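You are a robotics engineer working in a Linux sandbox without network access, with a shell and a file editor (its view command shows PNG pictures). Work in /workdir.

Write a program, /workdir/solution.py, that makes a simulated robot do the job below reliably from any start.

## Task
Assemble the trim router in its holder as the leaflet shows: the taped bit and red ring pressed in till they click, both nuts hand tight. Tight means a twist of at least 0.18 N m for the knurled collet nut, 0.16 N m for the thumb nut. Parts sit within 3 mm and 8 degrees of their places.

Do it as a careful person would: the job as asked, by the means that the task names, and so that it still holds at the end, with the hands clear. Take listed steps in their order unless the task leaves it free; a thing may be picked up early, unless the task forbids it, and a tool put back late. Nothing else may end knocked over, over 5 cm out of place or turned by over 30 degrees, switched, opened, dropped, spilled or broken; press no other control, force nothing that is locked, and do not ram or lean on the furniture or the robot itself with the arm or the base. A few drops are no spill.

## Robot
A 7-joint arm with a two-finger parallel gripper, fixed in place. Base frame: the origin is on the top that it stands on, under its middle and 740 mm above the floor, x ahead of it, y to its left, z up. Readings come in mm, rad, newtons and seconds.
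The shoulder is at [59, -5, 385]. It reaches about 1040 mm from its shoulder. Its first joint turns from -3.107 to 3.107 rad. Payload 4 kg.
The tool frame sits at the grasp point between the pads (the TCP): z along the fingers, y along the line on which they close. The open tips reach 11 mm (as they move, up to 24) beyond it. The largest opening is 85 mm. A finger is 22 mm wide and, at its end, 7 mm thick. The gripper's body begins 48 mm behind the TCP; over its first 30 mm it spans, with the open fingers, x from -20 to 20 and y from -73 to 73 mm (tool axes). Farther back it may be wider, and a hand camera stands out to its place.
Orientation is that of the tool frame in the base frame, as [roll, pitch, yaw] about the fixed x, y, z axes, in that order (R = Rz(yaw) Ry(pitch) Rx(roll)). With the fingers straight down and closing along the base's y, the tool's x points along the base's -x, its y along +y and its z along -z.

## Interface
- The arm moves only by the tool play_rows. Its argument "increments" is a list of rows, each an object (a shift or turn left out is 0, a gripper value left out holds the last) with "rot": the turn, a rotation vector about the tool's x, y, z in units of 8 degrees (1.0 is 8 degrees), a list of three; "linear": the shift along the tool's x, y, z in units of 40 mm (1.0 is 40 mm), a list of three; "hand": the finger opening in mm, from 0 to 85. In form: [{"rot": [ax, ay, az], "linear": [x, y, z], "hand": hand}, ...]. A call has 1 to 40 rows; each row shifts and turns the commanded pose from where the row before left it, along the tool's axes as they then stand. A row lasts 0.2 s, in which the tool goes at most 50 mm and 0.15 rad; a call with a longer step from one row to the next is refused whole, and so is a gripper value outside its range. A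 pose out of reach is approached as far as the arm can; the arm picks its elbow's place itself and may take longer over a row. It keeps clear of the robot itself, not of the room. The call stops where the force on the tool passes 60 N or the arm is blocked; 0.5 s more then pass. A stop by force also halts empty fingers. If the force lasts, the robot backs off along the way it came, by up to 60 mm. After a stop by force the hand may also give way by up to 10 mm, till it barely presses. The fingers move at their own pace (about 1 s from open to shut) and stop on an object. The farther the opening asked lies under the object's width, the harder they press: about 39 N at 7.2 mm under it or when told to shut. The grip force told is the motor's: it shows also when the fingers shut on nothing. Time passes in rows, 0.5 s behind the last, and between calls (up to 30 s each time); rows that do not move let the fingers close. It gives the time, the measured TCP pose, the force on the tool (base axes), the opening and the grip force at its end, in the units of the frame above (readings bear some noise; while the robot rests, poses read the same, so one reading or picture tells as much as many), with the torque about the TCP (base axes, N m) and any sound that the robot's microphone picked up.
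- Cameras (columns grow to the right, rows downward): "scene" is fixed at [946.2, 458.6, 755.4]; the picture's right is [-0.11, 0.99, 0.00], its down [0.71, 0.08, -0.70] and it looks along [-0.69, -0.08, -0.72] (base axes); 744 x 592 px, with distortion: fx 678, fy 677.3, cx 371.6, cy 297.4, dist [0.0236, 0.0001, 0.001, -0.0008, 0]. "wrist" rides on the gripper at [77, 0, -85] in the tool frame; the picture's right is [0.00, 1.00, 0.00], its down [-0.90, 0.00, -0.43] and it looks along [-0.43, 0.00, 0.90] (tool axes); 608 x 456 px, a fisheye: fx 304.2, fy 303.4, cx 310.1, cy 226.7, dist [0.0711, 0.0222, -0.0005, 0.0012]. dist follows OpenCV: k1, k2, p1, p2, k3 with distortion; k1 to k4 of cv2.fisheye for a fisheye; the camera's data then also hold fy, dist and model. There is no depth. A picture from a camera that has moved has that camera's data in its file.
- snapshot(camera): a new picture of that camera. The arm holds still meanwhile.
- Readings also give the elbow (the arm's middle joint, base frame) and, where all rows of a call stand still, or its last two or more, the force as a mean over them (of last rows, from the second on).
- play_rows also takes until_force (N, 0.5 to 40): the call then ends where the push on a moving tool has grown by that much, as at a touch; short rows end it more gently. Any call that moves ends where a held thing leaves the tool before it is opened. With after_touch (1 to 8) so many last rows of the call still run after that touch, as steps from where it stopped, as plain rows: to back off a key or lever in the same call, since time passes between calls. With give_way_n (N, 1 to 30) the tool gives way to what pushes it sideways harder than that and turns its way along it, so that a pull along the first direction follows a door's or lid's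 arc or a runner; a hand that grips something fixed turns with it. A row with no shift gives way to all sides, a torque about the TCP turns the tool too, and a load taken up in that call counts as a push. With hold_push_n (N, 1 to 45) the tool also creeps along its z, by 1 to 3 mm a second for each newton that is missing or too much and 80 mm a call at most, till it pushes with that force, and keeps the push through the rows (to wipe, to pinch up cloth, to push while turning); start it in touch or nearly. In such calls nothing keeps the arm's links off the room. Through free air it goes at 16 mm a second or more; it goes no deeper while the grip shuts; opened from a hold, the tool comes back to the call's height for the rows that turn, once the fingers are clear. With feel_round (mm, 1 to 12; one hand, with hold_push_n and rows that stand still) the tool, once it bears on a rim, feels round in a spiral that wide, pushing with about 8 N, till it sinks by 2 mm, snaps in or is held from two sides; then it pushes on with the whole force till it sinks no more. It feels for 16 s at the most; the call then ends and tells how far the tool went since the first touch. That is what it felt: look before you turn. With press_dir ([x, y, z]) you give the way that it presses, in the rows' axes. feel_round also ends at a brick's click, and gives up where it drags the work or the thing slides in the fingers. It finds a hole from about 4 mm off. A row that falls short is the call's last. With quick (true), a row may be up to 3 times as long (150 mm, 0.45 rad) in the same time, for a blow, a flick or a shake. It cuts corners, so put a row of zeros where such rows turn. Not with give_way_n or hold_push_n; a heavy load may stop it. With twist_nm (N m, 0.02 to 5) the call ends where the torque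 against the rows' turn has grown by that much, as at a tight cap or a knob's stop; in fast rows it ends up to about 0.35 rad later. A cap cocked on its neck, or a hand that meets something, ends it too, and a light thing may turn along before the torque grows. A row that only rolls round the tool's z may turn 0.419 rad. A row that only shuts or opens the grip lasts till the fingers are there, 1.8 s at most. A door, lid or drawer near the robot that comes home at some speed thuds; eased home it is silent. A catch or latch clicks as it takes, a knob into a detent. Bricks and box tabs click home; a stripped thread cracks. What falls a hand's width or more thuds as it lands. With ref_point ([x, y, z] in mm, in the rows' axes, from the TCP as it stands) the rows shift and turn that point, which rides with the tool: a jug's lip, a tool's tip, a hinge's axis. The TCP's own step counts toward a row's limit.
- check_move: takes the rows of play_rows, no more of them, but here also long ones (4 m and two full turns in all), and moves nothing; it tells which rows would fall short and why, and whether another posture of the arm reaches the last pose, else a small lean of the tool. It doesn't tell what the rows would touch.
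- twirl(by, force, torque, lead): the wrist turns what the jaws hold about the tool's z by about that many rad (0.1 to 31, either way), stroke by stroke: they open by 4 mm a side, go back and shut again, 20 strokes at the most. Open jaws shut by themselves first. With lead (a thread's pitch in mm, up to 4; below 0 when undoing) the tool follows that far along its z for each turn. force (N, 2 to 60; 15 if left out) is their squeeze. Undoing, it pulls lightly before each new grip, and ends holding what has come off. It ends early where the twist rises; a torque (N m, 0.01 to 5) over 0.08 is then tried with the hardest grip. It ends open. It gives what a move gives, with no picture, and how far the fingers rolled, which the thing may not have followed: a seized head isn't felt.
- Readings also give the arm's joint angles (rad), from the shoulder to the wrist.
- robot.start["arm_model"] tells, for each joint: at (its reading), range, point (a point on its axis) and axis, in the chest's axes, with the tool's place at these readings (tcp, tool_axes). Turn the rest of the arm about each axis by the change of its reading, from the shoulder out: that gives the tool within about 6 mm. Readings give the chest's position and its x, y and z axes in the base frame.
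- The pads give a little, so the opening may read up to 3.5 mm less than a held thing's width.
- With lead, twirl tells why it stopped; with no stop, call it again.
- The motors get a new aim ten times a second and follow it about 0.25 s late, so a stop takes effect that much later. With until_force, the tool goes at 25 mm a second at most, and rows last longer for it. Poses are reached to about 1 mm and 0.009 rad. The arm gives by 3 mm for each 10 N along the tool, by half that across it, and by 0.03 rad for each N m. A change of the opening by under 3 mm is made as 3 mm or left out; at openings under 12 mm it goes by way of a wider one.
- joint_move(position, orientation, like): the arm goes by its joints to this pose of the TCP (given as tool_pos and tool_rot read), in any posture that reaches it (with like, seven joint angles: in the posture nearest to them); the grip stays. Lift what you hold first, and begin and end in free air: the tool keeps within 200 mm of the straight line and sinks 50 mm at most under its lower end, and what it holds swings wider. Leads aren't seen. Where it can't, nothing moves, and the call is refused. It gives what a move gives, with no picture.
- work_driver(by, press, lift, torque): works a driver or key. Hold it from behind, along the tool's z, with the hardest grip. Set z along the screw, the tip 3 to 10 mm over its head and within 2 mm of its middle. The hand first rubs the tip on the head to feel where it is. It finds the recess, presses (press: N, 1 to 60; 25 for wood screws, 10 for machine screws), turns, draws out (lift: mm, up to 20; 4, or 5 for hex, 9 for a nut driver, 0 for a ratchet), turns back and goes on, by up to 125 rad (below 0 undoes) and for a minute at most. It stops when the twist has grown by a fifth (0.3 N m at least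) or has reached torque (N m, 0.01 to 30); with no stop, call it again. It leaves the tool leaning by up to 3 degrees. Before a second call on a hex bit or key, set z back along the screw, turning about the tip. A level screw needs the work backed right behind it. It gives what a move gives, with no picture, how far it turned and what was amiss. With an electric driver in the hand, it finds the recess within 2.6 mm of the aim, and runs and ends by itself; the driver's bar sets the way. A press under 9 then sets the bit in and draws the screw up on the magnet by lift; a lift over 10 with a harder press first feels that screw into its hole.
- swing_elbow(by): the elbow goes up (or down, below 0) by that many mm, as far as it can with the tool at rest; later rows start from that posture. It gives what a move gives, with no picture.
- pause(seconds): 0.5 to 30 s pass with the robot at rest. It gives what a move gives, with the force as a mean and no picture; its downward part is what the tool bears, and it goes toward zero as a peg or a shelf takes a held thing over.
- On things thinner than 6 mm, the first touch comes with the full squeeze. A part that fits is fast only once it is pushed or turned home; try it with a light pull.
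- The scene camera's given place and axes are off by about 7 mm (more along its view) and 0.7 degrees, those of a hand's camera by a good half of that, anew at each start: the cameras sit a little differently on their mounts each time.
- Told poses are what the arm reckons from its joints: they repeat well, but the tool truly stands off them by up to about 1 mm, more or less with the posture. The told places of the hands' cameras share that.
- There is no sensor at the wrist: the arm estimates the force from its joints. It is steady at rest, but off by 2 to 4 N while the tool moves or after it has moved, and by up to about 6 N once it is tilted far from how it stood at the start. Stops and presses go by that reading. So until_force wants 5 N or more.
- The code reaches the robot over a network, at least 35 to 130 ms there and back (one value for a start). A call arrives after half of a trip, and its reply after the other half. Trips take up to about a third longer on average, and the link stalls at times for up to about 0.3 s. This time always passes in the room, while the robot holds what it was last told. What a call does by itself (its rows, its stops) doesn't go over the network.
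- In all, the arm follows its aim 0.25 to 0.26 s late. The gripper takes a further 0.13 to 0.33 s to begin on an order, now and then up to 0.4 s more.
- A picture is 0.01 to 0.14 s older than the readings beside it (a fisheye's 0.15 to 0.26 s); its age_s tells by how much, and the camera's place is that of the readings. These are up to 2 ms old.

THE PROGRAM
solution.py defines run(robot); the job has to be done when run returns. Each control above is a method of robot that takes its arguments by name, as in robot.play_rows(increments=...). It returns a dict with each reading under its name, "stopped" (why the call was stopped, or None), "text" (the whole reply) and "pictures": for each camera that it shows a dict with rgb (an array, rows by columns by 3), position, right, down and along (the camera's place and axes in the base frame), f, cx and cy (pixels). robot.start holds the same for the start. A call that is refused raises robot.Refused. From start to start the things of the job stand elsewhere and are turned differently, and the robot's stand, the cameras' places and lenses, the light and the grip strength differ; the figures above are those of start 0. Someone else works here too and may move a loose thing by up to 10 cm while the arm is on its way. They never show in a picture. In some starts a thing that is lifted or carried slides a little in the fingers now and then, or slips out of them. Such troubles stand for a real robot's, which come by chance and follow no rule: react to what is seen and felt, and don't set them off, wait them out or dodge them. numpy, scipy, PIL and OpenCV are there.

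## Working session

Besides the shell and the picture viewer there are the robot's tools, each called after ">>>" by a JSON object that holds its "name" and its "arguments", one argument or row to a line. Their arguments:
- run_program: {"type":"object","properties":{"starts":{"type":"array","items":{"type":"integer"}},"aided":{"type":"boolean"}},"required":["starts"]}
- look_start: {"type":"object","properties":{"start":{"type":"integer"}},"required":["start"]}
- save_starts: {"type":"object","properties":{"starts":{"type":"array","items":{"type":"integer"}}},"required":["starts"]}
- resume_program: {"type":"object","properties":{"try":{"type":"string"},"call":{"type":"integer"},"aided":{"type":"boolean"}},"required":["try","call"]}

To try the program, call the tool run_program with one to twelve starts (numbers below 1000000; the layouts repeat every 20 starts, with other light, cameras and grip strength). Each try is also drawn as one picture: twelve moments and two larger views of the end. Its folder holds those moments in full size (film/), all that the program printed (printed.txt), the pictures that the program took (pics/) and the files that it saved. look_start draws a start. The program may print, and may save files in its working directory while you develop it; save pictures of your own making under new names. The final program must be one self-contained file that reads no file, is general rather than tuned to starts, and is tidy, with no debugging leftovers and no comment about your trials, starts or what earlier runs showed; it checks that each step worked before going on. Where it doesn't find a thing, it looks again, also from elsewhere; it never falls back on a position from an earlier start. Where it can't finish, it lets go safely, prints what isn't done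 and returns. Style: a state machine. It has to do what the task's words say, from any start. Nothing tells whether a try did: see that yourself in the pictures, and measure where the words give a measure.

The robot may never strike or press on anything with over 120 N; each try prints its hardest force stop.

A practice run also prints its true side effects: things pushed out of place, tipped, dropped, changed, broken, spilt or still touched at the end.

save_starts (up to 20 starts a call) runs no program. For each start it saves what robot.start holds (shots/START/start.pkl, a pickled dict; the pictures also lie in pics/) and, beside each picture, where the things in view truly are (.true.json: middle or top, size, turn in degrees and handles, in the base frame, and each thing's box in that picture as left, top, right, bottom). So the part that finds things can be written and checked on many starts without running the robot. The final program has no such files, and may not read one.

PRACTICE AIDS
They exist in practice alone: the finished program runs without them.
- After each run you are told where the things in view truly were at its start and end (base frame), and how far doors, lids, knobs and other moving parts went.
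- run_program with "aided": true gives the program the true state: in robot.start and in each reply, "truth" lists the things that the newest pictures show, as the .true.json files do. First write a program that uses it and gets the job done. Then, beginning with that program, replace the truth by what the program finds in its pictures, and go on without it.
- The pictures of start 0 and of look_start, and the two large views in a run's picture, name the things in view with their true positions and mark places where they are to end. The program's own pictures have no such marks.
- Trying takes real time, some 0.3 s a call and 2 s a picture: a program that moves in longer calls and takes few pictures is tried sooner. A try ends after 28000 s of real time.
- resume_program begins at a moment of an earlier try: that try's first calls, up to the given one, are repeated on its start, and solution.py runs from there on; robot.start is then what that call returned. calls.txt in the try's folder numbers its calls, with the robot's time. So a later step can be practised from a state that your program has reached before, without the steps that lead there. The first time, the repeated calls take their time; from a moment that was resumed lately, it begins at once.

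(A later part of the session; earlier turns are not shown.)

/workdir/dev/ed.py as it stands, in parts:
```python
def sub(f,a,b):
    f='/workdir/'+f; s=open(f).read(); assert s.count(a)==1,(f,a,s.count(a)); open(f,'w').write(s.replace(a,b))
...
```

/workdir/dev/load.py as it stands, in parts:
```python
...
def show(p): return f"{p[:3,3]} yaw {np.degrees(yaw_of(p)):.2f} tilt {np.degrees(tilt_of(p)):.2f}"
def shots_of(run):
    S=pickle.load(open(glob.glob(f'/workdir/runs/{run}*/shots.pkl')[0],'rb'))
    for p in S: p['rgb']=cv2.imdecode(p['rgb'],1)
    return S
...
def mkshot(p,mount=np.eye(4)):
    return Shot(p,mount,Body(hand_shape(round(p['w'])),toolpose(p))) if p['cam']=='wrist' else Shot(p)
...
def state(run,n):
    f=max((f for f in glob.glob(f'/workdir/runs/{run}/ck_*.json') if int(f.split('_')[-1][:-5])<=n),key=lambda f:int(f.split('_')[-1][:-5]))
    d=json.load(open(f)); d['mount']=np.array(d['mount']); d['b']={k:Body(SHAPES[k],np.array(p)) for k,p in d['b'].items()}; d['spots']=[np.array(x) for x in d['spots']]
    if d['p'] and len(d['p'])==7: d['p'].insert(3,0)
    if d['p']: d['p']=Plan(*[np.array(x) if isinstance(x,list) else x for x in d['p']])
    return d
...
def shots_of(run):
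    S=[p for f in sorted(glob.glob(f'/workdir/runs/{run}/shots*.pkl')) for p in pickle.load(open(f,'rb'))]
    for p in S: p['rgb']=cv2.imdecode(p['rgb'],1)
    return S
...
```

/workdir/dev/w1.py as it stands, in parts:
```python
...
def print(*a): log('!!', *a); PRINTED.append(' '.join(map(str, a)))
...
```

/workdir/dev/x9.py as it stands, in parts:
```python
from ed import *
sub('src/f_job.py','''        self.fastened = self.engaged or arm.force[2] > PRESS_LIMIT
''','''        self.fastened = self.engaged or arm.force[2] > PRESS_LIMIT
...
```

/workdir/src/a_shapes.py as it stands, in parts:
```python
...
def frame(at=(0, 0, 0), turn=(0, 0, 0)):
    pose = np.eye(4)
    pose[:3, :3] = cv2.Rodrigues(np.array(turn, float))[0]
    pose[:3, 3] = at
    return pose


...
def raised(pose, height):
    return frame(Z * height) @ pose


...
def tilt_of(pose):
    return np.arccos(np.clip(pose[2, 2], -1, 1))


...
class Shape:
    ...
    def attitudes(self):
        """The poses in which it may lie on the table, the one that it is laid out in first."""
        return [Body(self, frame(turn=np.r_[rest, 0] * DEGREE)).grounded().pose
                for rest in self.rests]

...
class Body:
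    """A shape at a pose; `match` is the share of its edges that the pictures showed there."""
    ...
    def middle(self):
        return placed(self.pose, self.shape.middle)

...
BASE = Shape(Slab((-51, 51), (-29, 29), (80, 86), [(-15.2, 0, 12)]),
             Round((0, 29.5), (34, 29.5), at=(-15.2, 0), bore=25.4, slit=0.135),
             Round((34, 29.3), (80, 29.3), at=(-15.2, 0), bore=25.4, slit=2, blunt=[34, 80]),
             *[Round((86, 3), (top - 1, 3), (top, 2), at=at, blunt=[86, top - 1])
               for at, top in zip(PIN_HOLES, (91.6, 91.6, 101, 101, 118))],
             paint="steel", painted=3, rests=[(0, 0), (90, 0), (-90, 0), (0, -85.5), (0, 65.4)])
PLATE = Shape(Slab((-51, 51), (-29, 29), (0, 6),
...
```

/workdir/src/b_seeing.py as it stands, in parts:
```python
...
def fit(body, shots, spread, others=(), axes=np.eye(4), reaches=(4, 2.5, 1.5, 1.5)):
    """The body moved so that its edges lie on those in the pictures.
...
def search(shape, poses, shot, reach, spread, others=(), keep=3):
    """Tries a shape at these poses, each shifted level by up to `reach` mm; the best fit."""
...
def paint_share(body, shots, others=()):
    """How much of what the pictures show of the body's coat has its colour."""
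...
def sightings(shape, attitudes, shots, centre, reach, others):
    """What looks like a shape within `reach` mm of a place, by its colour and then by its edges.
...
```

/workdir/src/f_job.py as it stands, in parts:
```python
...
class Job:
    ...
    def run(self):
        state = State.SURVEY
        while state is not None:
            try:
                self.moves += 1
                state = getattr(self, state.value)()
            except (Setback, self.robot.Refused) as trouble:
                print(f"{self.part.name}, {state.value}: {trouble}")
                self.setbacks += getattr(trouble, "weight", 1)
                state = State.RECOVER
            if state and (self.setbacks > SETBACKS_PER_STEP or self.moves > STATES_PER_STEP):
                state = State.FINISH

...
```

```bash
cd /workdir/dev; cat k14.py; cat mk.sh; cat load.py; cat inj.py; cat w1.py | head -80; cat s2.sh
```

```text
exec(open('load.py').read())
S=shots_of('036_start66'); st=state('036_start66',531); c=np.array([727,130,42.]); ob=[x for k,x in st['b'].items() if k!='base']
P={p['n']:mkshot(p,st['mount']) for p in S if 530<p['n']<=600}
for ns in ((535,537,539),(547,549,551)):
    sh=[P[n] for n in ns]; att=[raised(pose, level) for pose in BASE.attitudes for level in range(0, 200, 17)]
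    f=sightings(BASE,att,sh,np.array(st['last']['base'])*(1,1,0),280,ob)
    print(ns,[(round(float(m),2),round(float(b.match),2),b.middle.round().tolist(),round(np.degrees(tilt_of(b.pose)))) for m,b in f[:4]])
sh=[P[n] for n in (549,589,579)]
att=BASE.attitudes[4]; att=frame(-Body(BASE,att).middle*(1,1,0))@att
b=search(BASE,[frame(c*(1,1,0),Z*y)@att for y in np.arange(72)*np.pi/36],sh[1],15,(4,4,0,0,0,.1),ob); print(show(b.pose),b.match,b.middle)
b=fit(b,sh,(8,8,8,.2,.2,.2),ob,reaches=(8,6,4,3,2,1.5)); print(show(b.pose),b.match,b.middle,b.bottom,b.pose[2,:3],paint_share(b,sh,ob))
sheet([overlay(s,[b],size=400,half=80) for s in sh],3,'a.png')
#!/bin/bash
# mk.sh files... [CK=run:n]
cd /workdir/dev; cat ../src/[a-y]_*.py devlib.py "$@" > ../solution.py
if [ -n "$CK" ]; then echo "null=None; true=True; false=False; CKN=${CK#*:}; CK=$(cat ../runs/${CK%:*}/ck_${CK#*:}.json)" >> ../solution.py; fi
python -m py_compile ../solution.py
import sys,pickle,time,json,glob,os
for f in sorted(glob.glob('/workdir/src/[a-y]_*.py')): exec(compile(open(f).read(),f,'exec'))
from PIL import Image, ImageDraw
np.set_printoptions(precision=2,suppress=True,linewidth=200)
def sheet(ims,cols,name,labels=None):
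    w,h=ims[0].size; rows=(len(ims)+cols-1)//cols
    S=Image.new('RGB',(w*cols,h*rows))
    for i,im in enumerate(ims):
        S.paste(im,((i%cols)*w,(i//cols)*h))
        if labels: ImageDraw.Draw(S).text(((i%cols)*w+3,(i//cols)*h+3),str(labels[i]),fill=(255,255,0))
    S.save('/workdir/pics/'+name)
def overlay(shot,bodies,others=(),size=400,half=None,centre=None,dots=True):
    c=bodies[0].middle if centre is None else centre; half=half or bodies[0].shape.radius*1.3
    uv=shot.project(c); h=half/shot.pixel_size(c)
    rgb=(255*(shot.picture['rgb']/255.)**.8).astype(np.uint8)
    im=Image.fromarray(rgb).transform((size,size),Image.EXTENT,(uv[0]-h+.5,uv[1]-h+.5,uv[0]+h+.5,uv[1]+h+.5),Image.BICUBIC); d=ImageDraw.Draw(im)
    for b in bodies if dots else []:
        o=Outline(shot,b,[x for x in list(bodies)+list(others) if x is not b]); o.snap(1.5)
        for u,a in zip((o.trace()[0]-uv+h)*size/(2*h),o.agreement()): d.rectangle([u[0]-.6,u[1]-.6,u[0]+.6,u[1]+.6],fill=(0,255,0) if a>.4 else (255,0,255))
    return im
def show(p): return f"{p[:3,3]} yaw {np.degrees(yaw_of(p)):.2f} tilt {np.degrees(tilt_of(p)):.2f}"
def shots_of(run):
    S=pickle.load(open(glob.glob(f'/workdir/runs/{run}*/shots.pkl')[0],'rb'))
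    for p in S: p['rgb']=cv2.imdecode(p['rgb'],1)
    return S
def toolpose(p): return frame(p['tool_pos'],Rotation.from_euler('xyz',p['tool_rot']).as_rotvec())
def mkshot(p,mount=np.eye(4)):
    return Shot(p,mount,Body(hand_shape(round(p['w'])),toolpose(p))) if p['cam']=='wrist' else Shot(p)
def ck(run,n):
    d=json.load(open(glob.glob(f'/workdir/runs/{run}*/ck_{n}.json')[0]))
    shapes = dict([('block', BLOCK), ('rest', REST), ('leaflet', LEAFLET), ('wall', WALL), ('stand', STAND), ('motor', MOTOR), ('holder', HOLDER)] + [(p.name, p.shape) for p in STEPS])
    return np.array(d['mount']),{k:Body(shapes[k],np.array(p)) for k,p in d['b'].items()}
SHAPES = dict([('block', BLOCK), ('rest', REST), ('leaflet', LEAFLET), ('wall', WALL), ('stand', STAND), ('motor', MOTOR), ('holder', HOLDER)] + [(p.name, p.shape) for p in STEPS])
PART={p.name:p for p in STEPS}
def state(run,n):
    f=max((f for f in glob.glob(f'/workdir/runs/{run}/ck_*.json') if int(f.split('_')[-1][:-5])<=n),key=lambda f:int(f.split('_')[-1][:-5]))
    d=json.load(open(f)); d['mount']=np.array(d['mount']); d['b']={k:Body(SHAPES[k],np.array(p)) for k,p in d['b'].items()}; d['spots']=[np.array(x) for x in d['spots']]
    if d['p'] and len(d['p'])==7: d['p'].insert(3,0)
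    if d['p']: d['p']=Plan(*[np.array(x) if isinstance(x,list) else x for x in d['p']])
    return d
def at_call(run,n):
    return [p for p in shots_of(run+'/../'+run) if p['n']<=n][-1]
def shots_of(run):
    S=[p for f in sorted(glob.glob(f'/workdir/runs/{run}/shots*.pkl')) for p in pickle.load(open(f,'rb'))]
    for p in S: p['rgb']=cv2.imdecode(p['rgb'],1)
    return S
def whole(shot,bodies=()):
    im=Image.fromarray((255*(shot.picture['rgb']/255.)**.8).astype(np.uint8)); d=ImageDraw.Draw(im)
    for b in bodies:
        for u in Outline(shot,b,[]).trace()[0]: d.point(tuple(u),fill=(0,255,0))
    return im

# ---- injected drops (development only)
_rng = np.random.default_rng()
_carry = DevJob.carry; _spy_get = Spy.__getattr__; INJ = {'k': None, 'done': set()}
def _inj_carry(s):
    name = s.part.name
    if name not in INJ['done'] and _rng.random() < P_DROP.get(name, 0.3): INJ['k'] = int(_rng.integers(1, 22))
    INJ['done'].add(name)
    try: return _carry(s)
    finally: INJ['k'] = None
DevJob.carry = _inj_carry
def _inj_get(s, name):
    call = _spy_get(s, name)
    def wrapped_call(**kw):
        rows = kw.get('increments', ())
        if INJ['k'] is None or len(rows) < 5: return call(**kw)
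        if INJ['k'] >= len(rows) - 1: INJ['k'] -= len(rows) - 1; return call(**kw)
        k, INJ['k'] = INJ['k'], None
        rows = [dict(r) for r in rows[:k + 2]] + [{}, {}]; rows[k - 1]['hand'] = min(85, s.last['gripper_width'] + 12)
        o = dict(call(increments=rows)); o['stopped'] = f"INJ z{o['tool_pos'][2]:.0f}"; return o
    return wrapped_call if name == 'play_rows' else call
Spy.__getattr__ = _inj_get
P_DROP = {'base': 0.6, 'sole plate': 0.4, 'collet': 0.6, 'collet nut': 0.6, 'thumb nut': 0.7, 'bit': 0.6}
NAMES = {'collet': 'brass collet', 'collet nut': 'knurled collet nut', 'bit': 'taped groove bit', 'collar': 'depth collar', 'base': 'trimmer base', 'sole plate': 'sole plate', 'ring': 'insert ring', 'fence': 'edge fence', 'thumb nut': 'thumb nut', 'motor': 'trimmer motor', 'block': 'shank block', 'rest': 'ribbed rest', 'leaflet': 'leaflet'}
SHAPES = dict([('block', BLOCK), ('rest', REST), ('leaflet', LEAFLET), ('wall', WALL), ('stand', STAND), ('motor', MOTOR), ('holder', HOLDER)] + [(p.name, p.shape) for p in STEPS])
def tr(name):
    t = LOG['truth'].get(NAMES[name]); return t and f"T[{t['centre']} y{t['yaw']:.0f} t{t['tilt']}]"
def print(*a): log('!!', *a); PRINTED.append(' '.join(map(str, a)))
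PRINTED = []
_best_fit = best_fit
def best_fit(*a, **k): LOG['fit'] = _best_fit(*a, **k); return LOG['fit']
def report(s, name):
    part = next(p for p in STEPS if p.name == name); body = LOG['fit']
    seat = min(seats(part, s.bench.things[part.mate]), key=lambda pose: norm(turn_of(inverse(pose) @ body.pose))); miss = body.middle - placed(seat, part.shape.middle)
    log(f"({norm(miss[:2]):.1f},z{miss[2]:.1f},a{np.degrees(norm(turn_of(inverse(seat) @ body.pose))):.0f},m{body.match:.2f})")
class DevJob(Job):
    def dump(s):
        import json
        b = s.bench; p = s.plan
        d = {'mount': s.arm.mount.tolist(), 'fitted': list(b.fitted), 'b': {k: x.pose.tolist() for k, x in b.things.items()}, 'load': s.arm.load and s.arm.load.pose.tolist(),
             'spots': [x.tolist() for x in b.spots], 'last': {k: x.tolist() for k, x in b.last_seen.items()}, 'fastened': bool(s.fastened), 'engaged': bool(s.engaged), 'disturbed': s.disturbed, 'p': p and [p.start.tolist(), p.approach.tolist(), None if p.grasp is None else p.grasp.tolist(), float(p.width), float(p.opening), float(p.room), p.goal.tolist(), p.final]}
        return d
    def restore(s, d):
        b = s.bench; s.arm.mount = np.array(d['mount']); b.fitted = d['fitted']; s.todo = list(STEPS[len(b.fitted) - 1:]); s.fastened = d['fastened']; s.engaged = d.get('engaged', False); s.disturbed = d.get('disturbed', False); s.arm.open_side = bearing(np.array(d['b']['motor'])[:3, 3])
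        b.things = {k: Body(SHAPES[k], np.array(p)) for k, p in d['b'].items()}; b.spots = [np.array(x) for x in d['spots']]
        b.last_seen = {k: np.array(x) for k, x in d.get('last', {}).items()}
        if d['load']: s.arm.load = Body(s.part.shape, np.array(d['load']))
        if d['p'] and len(d['p']) == 7: d['p'].insert(3, s.part.width)
        if d['p']: s.plan = Plan(*[np.array(x) if isinstance(x, list) else x for x in d['p']])
    def check_grip(s, *a, **k):
        before = s.arm.load.pose.copy(); n = len(LOG['shots']); s.expected = s.arm.held()
        try: return super().check_grip(*a, **k)
        finally: s.log_grip(before, n)
    def log_grip(s, before, n):
        LOG['shots'][n].update(load=before, part=s.part.name, mount=s.arm.mount, after=s.arm.load.pose.copy())
        held, expected = LOG['fit'], s.expected; t = LOG['truth'].get(NAMES[s.part.name]); R = s.arm.pose[:3, :3]
        if norm(held.middle - expected.middle) > 1.5 or held.match < 0.45 or (t and norm(np.array(t['centre']) - expected.middle) > 2): log(f"= grip {n} shift", (held.middle - expected.middle) @ R, f"pitch {np.degrees(turn_of(held.pose @ inverse(expected.pose)) @ R[:, 1]):.1f} m {held.match:.2f}", *(['true', ((np.array(t['centre']) - expected.middle) @ R).round(1), 't', t['tilt'], round(np.degrees(tilt_of(expected.pose)))] if t else []))
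def _wrap(state):
    def call(s):
        import json
        name = s.part.name if s.todo else ''; LOG['tag'] = f"{name} {state.value}"
        d = s.dump(); d['state'] = state.value; json.dump(d, open(f'ck_{s.robot.n}.json', 'w'))
        log(f"> {LOG['tag']} @{s.robot.n}"); n0 = s.robot.n
        try: out = getattr(Job, state.value)(s)
        except Setback:
            if state is State.INSPECT: report(s, name)
            log(tr(name)); raise
        if state is State.SURVEY: log('missing', set(SHAPES) - set(s.bench.things))
        if state is State.FIND and s.plan:
            b = s.bench.things[name]; t = LOG['truth'].get(NAMES[name]); e = norm(b.middle - t['centre']) if t else 0; tl = np.degrees(tilt_of(b.pose)); log(f"m{b.match:.2f}" + f" t{tl:.0f}/{t and t['tilt']}" * int(bool(t) and (abs(tl - t['tilt']) > 4 or (tl > 4 and name != 'bit'))) + f" z{b.bottom:.0f}" * int(b.bottom > 18) + f" ERR{e:.0f}" * int(e > 2) + f" r{s.plan.room:.0f}" * int(s.plan.room < 8) + f" l{180 - np.degrees(tilt_of(b.pose @ s.plan.approach)):.0f}" * (not s.plan.final))
        if state is State.INSPECT: report(s, name)
        if state is State.SEAT and s.robot.n - n0 > 6: log('CALLS', s.robot.n - n0)
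        return out
    return call
for _s in State: setattr(DevJob, _s.value, _wrap(_s))
def run(robot):
    import traceback
    j = DevJob(Spy(robot))
    try:
        if 'CK' in globals():
            j.restore(CK); j.robot.n = CKN; first = State(CK['state'] if CK['state'] not in ('pick', 'shove') else 'find')
            j.survey = lambda: first
        j.run()
    except Exception: log(traceback.format_exc()); PRINTED.append('CRASH')
    finally: save_shots(); _print(PRINTED[-1])
#!/bin/bash
W=${W:-9000} ./sm.sh $1 | sed 's/the move ended early/early/g; s/it is not to be seen rightly in its place/NOTRIGHT/g; s/stopped in row [0-9]*: the held thing left the tool/SLIP/g; s/!! [a-z ]*: \(tight at 0.3. N m\|clicked\)/OK/g; s/\.0,/,/g; s/\.0\]/]/g; s/!! [a-z ]*,/!/g; s/ recover@/ r@/g; s/set_down/sd/g'
```

```bash
cd /workdir/dev; cp -r ../src ../src_c7; python - <<'E'
exec(open('ed.py').read())
import inspect
print(open('ed.py').read())
E
sed -i 's|             paint="steel", painted=3, rests=\[(0, 0), (90, 0), (-90, 0), (0, -85.5), (0, 65.4)\])|             paint="steel", painted=3,\n             rests=[(0, 0), (90, 0), (-90, 0), (0, -85.5), (0, 65.4), (25, 56.7), (-25, 56.7)])|' ../src/a_shapes.py; grep -n "56.7" ../src/a_shapes.py
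cat > k15.py <<'E'
exec(open('load.py').read())
S=shots_of('036_start66'); st=state('036_start66',531); c=np.array([727,130,42.]); ob=[x for k,x in st['b'].items() if k!='base']
P={p['n']:mkshot(p,st['mount']) for p in S if 530<p['n']<=600}
print(sorted(P))
for ns in ((535,537,539),(547,549,551)):
    t=time.time()
    sh=[P[n] for n in ns]; att=[raised(pose, level) for pose in BASE.attitudes for level in range(0, 200, 17)]
    f=sightings(BASE,att,sh,np.array(st['last']['base'])*(1,1,0),280,ob)
    print(ns,time.time()-t,[(round(float(m),2),round(float(b.match),2),b.middle.round().tolist(),round(np.degrees(tilt_of(b.pose)))) for m,b in f[:5]])
sh=[P[n] for n in (549,589,579)]
for att in BASE.attitudes[4:]:
    att=frame(-Body(BASE,att).middle*(1,1,0))@att
    b=search(BASE,[frame(c*(1,1,0),Z*y)@att for y in np.arange(72)*np.pi/36],sh[1],15,(4,4,0,0,0,.1),ob); 
    b=fit(b,sh,(8,8,0,0,0,.2),ob); print(show(b.pose),b.match,b.middle,b.bottom,b.pose[2,:3],paint_share(b,sh,ob))
E
python k15.py
```

```text
def sub(f,a,b):
    f='/workdir/'+f; s=open(f).read(); assert s.count(a)==1,(f,a,s.count(a)); open(f,'w').write(s.replace(a,b))
def cut(f,a,b,new):
    f='/workdir/'+f; s=open(f).read(); i=s.index(a); j=s.index(b,i+1) if b else len(s); open(f,'w').write(s[:i]+new+s[j:])

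314:             rests=[(0, 0), (90, 0), (-90, 0), (0, -85.5), (0, 65.4), (25, 56.7), (-25, 56.7)])
[535, 537, 539, 541, 543, 545, 547, 549, 551, 553, 555, 557, 559, 561, 563, 565, 567, 569, 571, 573, 575, 577, 579, 581, 583, 585, 587, 589, 591, 593, 595, 597, 599]
(535, 537, 539) 34.92556977272034 [(0.52, 0.43, [728.0, 128.0, 42.0], 62), (0.51, 0.42, [727.0, 130.0, 42.0], 62), (0.41, 0.29, [755.0, -57.0, 43.0], 90), (0.41, 0.25, [710.0, 133.0, 49.0], 86), (0.41, 0.28, [759.0, -63.0, 30.0], 90)]
(547, 549, 551) 35.99888253211975 [(0.45, 0.34, [728.0, 129.0, 42.0], 62), (0.45, 0.34, [728.0, 130.0, 42.0], 62), (0.41, 0.29, [729.0, -63.0, 49.0], 86), (0.4, 0.28, [729.0, -33.0, 53.0], 90), (0.4, 0.28, [764.0, -69.0, 30.0], 90)]
[674.44 119.57  13.07] yaw 18.68 tilt 65.40 0.24614183829258304 [725.26 136.75  37.63] -1.7763568394002505e-15 [-0.91  0.    0.42] 0.40403864
[678.17 127.85  13.92] yaw 62.86 tilt 61.97 0.24031679946646964 [727.2  145.39  41.65] 1.4210854715202004e-14 [-0.81  0.36  0.47] 0.39962384
[677.58 113.86  13.92] yaw -26.60 tilt 61.97 0.36988621328723653 [727.49 128.71  41.65] 1.4210854715202004e-14 [-0.81 -0.36  0.47] 0.37856057
```

```bash
cd /workdir/dev; CK=036_start66:531 ./mk.sh w1.py; ls ../runs/036_start66/ck_53*.json ../runs/036_start61/ck_34*.json ../runs/036_start70/ck_45*.json; cat sm.sh
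```

```text
../runs/036_start61/ck_346.json
../runs/036_start61/ck_348.json
../runs/036_start66/ck_53.json
../runs/036_start66/ck_530.json
../runs/036_start66/ck_532.json
../runs/036_start70/ck_451.json
#!/bin/bash
cd /workdir; for d in $(ls -d runs/$1*/); do echo "## $d"; python - $d <<'P'
import sys,re
out='';last=None
for l in open(sys.argv[1]+'log.txt'):
    l=l.strip()
    if l.startswith('#'): continue
    if m:=re.match(r'> (.*) (\w+) @(\d+)',l):
        if m[1]!=last: out+=f" |{m[1].upper()}@{m[3]}"; last=m[1]
        if m[2] in('recover','set_down','shove','make_room'): out+=f" {m[2]}@{m[3]}"
    else: out+=' '+re.sub(r'\s+',' ',l).replace('; the commanded pose is now the measured one','').replace('missing set()','').replace('[ ','[').replace(', ',',')
out=re.sub(r"\((0\.\d|1\.[0-4]),z-?[01]\.\d,a[0-3],m0\.[6-9]\d\)","",out); out=re.sub(r" m(0\.[6-9]\d|1.00)","",out); out=re.sub(r"\((0\.\d|1\.[0-4]),z(3|4|5|6|10|11|12|13)\.\d,a[0-2],m0\.[6-9]\d\)","+",out); out=re.sub(" +"," ",out)
print(out[:int(__import__('os').environ.get('W',2200))])
P
donecat: ../runs/036_start66/ck_531.json: No such file or directory
  File "../solution.py", line 2121
    null=None; true=True; false=False; CKN=531; CK=
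                                                   ^
SyntaxError: invalid syntax
```

>>> {"name": "resume_program", "arguments": {
  "try": "036_start66",
  "call": 531,
  "aided": true
}}

```text
start 66: the program crashed; ended at 1245 s after 0 calls; force stops 0; side effects: none; picture: runs/037_start66/film.png
truly, at the start (base frame, mm): brass collet middle [640.0, 49.0, 12.0], turned -33.0 degrees; depth collar middle [528.0, -59.0, 7.0], turned -164.0 degrees; trimmer base middle [638.0, 225.0, 59.0], turned 104.0 degrees; sole plate middle [749.0, -88.0, 19.0], turned -5.0 degrees; edge fence middle [892.0, 32.0, 7.0], turned 141.0 degrees; knurled collet nut middle [418.0, 110.0, 9.0], turned 95.0 degrees; taped groove bit middle [378.0, 55.0, 6.0], turned -113.0 degrees; insert ring middle [839.0, -96.0, 19.0], turned -5.0 degrees; thumb nut middle [693.0, -16.0, 8.0], turned -163.0 degrees; shank block middle [380.0, -25.0, 9.0], turned 0.0 degrees
truly, at the end (base frame, mm): depth collar middle [570.0, 84.0, 88.0], turned 0.0 degrees; trimmer base middle [727.0, 131.0, 42.0], turned -34.0 degrees; sole plate middle [749.0, -88.0, 19.0], turned -5.0 degrees; edge fence middle [892.0, 32.0, 7.0], turned 141.0 degrees; knurled collet nut middle [570.0, 85.0, 161.0], turned -115.0 degrees; taped groove bit middle [570.0, 85.0, 168.0], turned 1.0 degrees; insert ring middle [839.0, -96.0, 19.0], turned -5.0 degrees; thumb nut middle [693.0, -16.0, 8.0], turned -163.0 degrees; trimmer motor middle [570.0, 85.0, 84.0], turned 0.0 degrees; ribbed rest middle [779.0, -91.0, 8.0], turned -5.0 degrees; shank block middle [381.0, -23.0, 9.0], turned -1.0 degrees; leaflet middle [281.0, 318.0, 133.0], turned -4.0 degrees
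Traceback (most recent call last):
  File "solution.py", line 2121
    null=None; true=True; false=False; CKN=531; CK=
                                                   ^
SyntaxError: invalid syntax
```

```bash
cd /workdir/dev; CK=036_start66:532 ./mk.sh w1.py && echo ok
```

```text
ok
```

>>> {"name": "resume_program", "arguments": {
  "try": "036_start66",
  "call": 532,
  "aided": true
}}

```text
start 66: the program ran to its end; ended at 2159 s after 315 calls; force stops 0; side effects: none; picture: runs/038_start66/film.png
truly, at the start (base frame, mm): brass collet middle [640.0, 49.0, 12.0], turned -33.0 degrees; depth collar middle [528.0, -59.0, 7.0], turned -164.0 degrees; trimmer base middle [638.0, 225.0, 59.0], turned 104.0 degrees; sole plate middle [749.0, -88.0, 19.0], turned -5.0 degrees; edge fence middle [892.0, 32.0, 7.0], turned 141.0 degrees; knurled collet nut middle [418.0, 110.0, 9.0], turned 95.0 degrees; taped groove bit middle [378.0, 55.0, 6.0], turned -113.0 degrees; insert ring middle [839.0, -96.0, 19.0], turned -5.0 degrees; thumb nut middle [693.0, -16.0, 8.0], turned -163.0 degrees; shank block middle [380.0, -25.0, 9.0], turned 0.0 degrees
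truly, at the end (base frame, mm): depth collar middle [570.0, 85.0, 88.0], turned -3.0 degrees; trimmer base middle [586.0, 84.0, 154.0], turned -2.0 degrees; sole plate middle [587.0, 84.0, 184.0], turned -2.0 degrees; edge fence middle [624.0, 82.0, 194.0], turned 177.0 degrees; knurled collet nut middle [570.0, 85.0, 161.0], turned -117.0 degrees; taped groove bit middle [570.0, 85.0, 168.0], turned -1.0 degrees; insert ring middle [571.0, 85.0, 184.0], turned 1.0 degrees; thumb nut middle [624.0, 83.0, 209.0], turned -172.0 degrees; trimmer motor middle [570.0, 85.0, 84.0], turned -2.0 degrees; shank block middle [381.0, -23.0, 9.0], turned -1.0 degrees; ribbed rest middle [779.0, -91.0, 8.0], turned -5.0 degrees; leaflet middle [281.0, 318.0, 133.0], turned -4.0 degrees
The router is assembled.
```

```bash
cd /workdir/dev; ./s2.sh 038; CK=036_start61:346 ./mk.sh w1.py && echo ok
```

```text
## runs/038_start66/
 |BASE@532 t62/62 r0 l0 shove@547 t65/65 l14 sd@573 |SOLE PLATE@619 |RING@644 l14 sd@654 OK |FENCE@710 l45 T[[892,31,7] y142 t0] !pick: early (SLIP) r@723 l45 sd@751 |THUMB NUT@794 + OK |@846 !! The router is assembled.
ok
```

>>> {"name": "resume_program", "arguments": {
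  "try": "036_start61",
  "call": 346,
  "aided": true
}}

```text
start 61: the program ran to its end; ended at 1354 s after 195 calls; force stops 0; side effects: none; picture: runs/039_start61/film.png
truly, at the start (base frame, mm): brass collet middle [493.0, -128.0, 12.0], turned 54.0 degrees; depth collar middle [274.0, -41.0, 7.0], turned 35.0 degrees; trimmer base middle [506.0, -569.0, 59.0], turned 142.0 degrees; sole plate middle [359.0, -399.0, 19.0], turned -28.0 degrees; edge fence middle [580.0, -229.0, 7.0], turned -94.0 degrees; knurled collet nut middle [284.0, -164.0, 9.0], turned 92.0 degrees; taped groove bit middle [361.0, -270.0, 6.0], turned 179.0 degrees; insert ring middle [439.0, -440.0, 19.0], turned -28.0 degrees; thumb nut middle [602.0, -479.0, 8.0], turned 84.0 degrees; trimmer motor middle [428.0, -237.0, 84.0], turned -45.0 degrees; leaflet middle [386.0, 97.0, 133.0], turned -44.0 degrees
truly, at the end (base frame, mm): depth collar middle [427.0, -237.0, 88.0], turned -48.0 degrees; trimmer base middle [438.0, -249.0, 154.0], turned -48.0 degrees; sole plate middle [439.0, -249.0, 184.0], turned -48.0 degrees; edge fence middle [464.0, -277.0, 194.0], turned -49.0 degrees; knurled collet nut middle [428.0, -237.0, 161.0], turned 24.0 degrees; taped groove bit middle [428.0, -237.0, 167.0], turned -121.0 degrees; insert ring middle [428.0, -238.0, 184.0], turned -15.0 degrees; thumb nut middle [464.0, -277.0, 209.0], turned -2.0 degrees; trimmer motor middle [428.0, -237.0, 84.0], turned -47.0 degrees; ribbed rest middle [384.0, -414.0, 8.0], turned -27.0 degrees; shank block middle [216.0, -180.0, 9.0], turned -45.0 degrees; leaflet middle [386.0, 97.0, 133.0], turned -44.0 degrees
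The router is assembled.
```

```bash
cd /workdir/dev; ./s2.sh 039; CK=036_start70:451 ./mk.sh w1.py && echo ok
```

```text
## runs/039_start61/
 |SOLE PLATE@346 r@346 t16/16 r2 l16 sd@365 |RING@401 OK |FENCE@442 |THUMB NUT@466 l0 sd@476 + OK |@540 !! The router is assembled.
ok
```

>>> {"name": "resume_program", "arguments": {
  "try": "036_start70",
  "call": 451,
  "aided": true
}}

```text
start 70: the program ran to its end; ended at 1415 s after 154 calls; force stops 0; side effects: none; picture: runs/040_start70/film.png
truly, at the start (base frame, mm): brass collet middle [242.0, -261.0, 12.0], turned 177.0 degrees; depth collar middle [242.0, -225.0, 7.0], turned 167.0 degrees; trimmer base middle [608.0, -201.0, 59.0], turned -147.0 degrees; sole plate middle [449.0, -404.0, 19.0], turned -54.0 degrees; edge fence middle [470.0, -577.0, 7.0], turned -178.0 degrees; knurled collet nut middle [531.0, -336.0, 9.0], turned -49.0 degrees; taped groove bit middle [105.0, -321.0, 6.0], turned -161.0 degrees; insert ring middle [502.0, -477.0, 19.0], turned -54.0 degrees; thumb nut middle [198.0, -337.0, 8.0], turned 164.0 degrees; trimmer motor middle [357.0, -308.0, 84.0], turned -45.0 degrees; shank block middle [145.0, -251.0, 9.0], turned -45.0 degrees
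truly, at the end (base frame, mm): depth collar middle [357.0, -308.0, 88.0], turned -48.0 degrees; trimmer base middle [367.0, -319.0, 154.0], turned -49.0 degrees; sole plate middle [367.0, -319.0, 184.0], turned -48.0 degrees; edge fence middle [392.0, -348.0, 194.0], turned 131.0 degrees; knurled collet nut middle [357.0, -308.0, 161.0], turned 67.0 degrees; taped groove bit middle [357.0, -308.0, 168.0], turned -122.0 degrees; insert ring middle [357.0, -308.0, 184.0], turned -62.0 degrees; thumb nut middle [392.0, -348.0, 209.0], turned 161.0 degrees; trimmer motor middle [357.0, -308.0, 84.0], turned -47.0 degrees; ribbed rest middle [467.0, -430.0, 8.0], turned -54.0 degrees; leaflet middle [344.0, 0.0, 133.0], turned -44.0 degrees; shank block middle [145.0, -251.0, 9.0], turned -45.0 degrees
The router is assembled.
```

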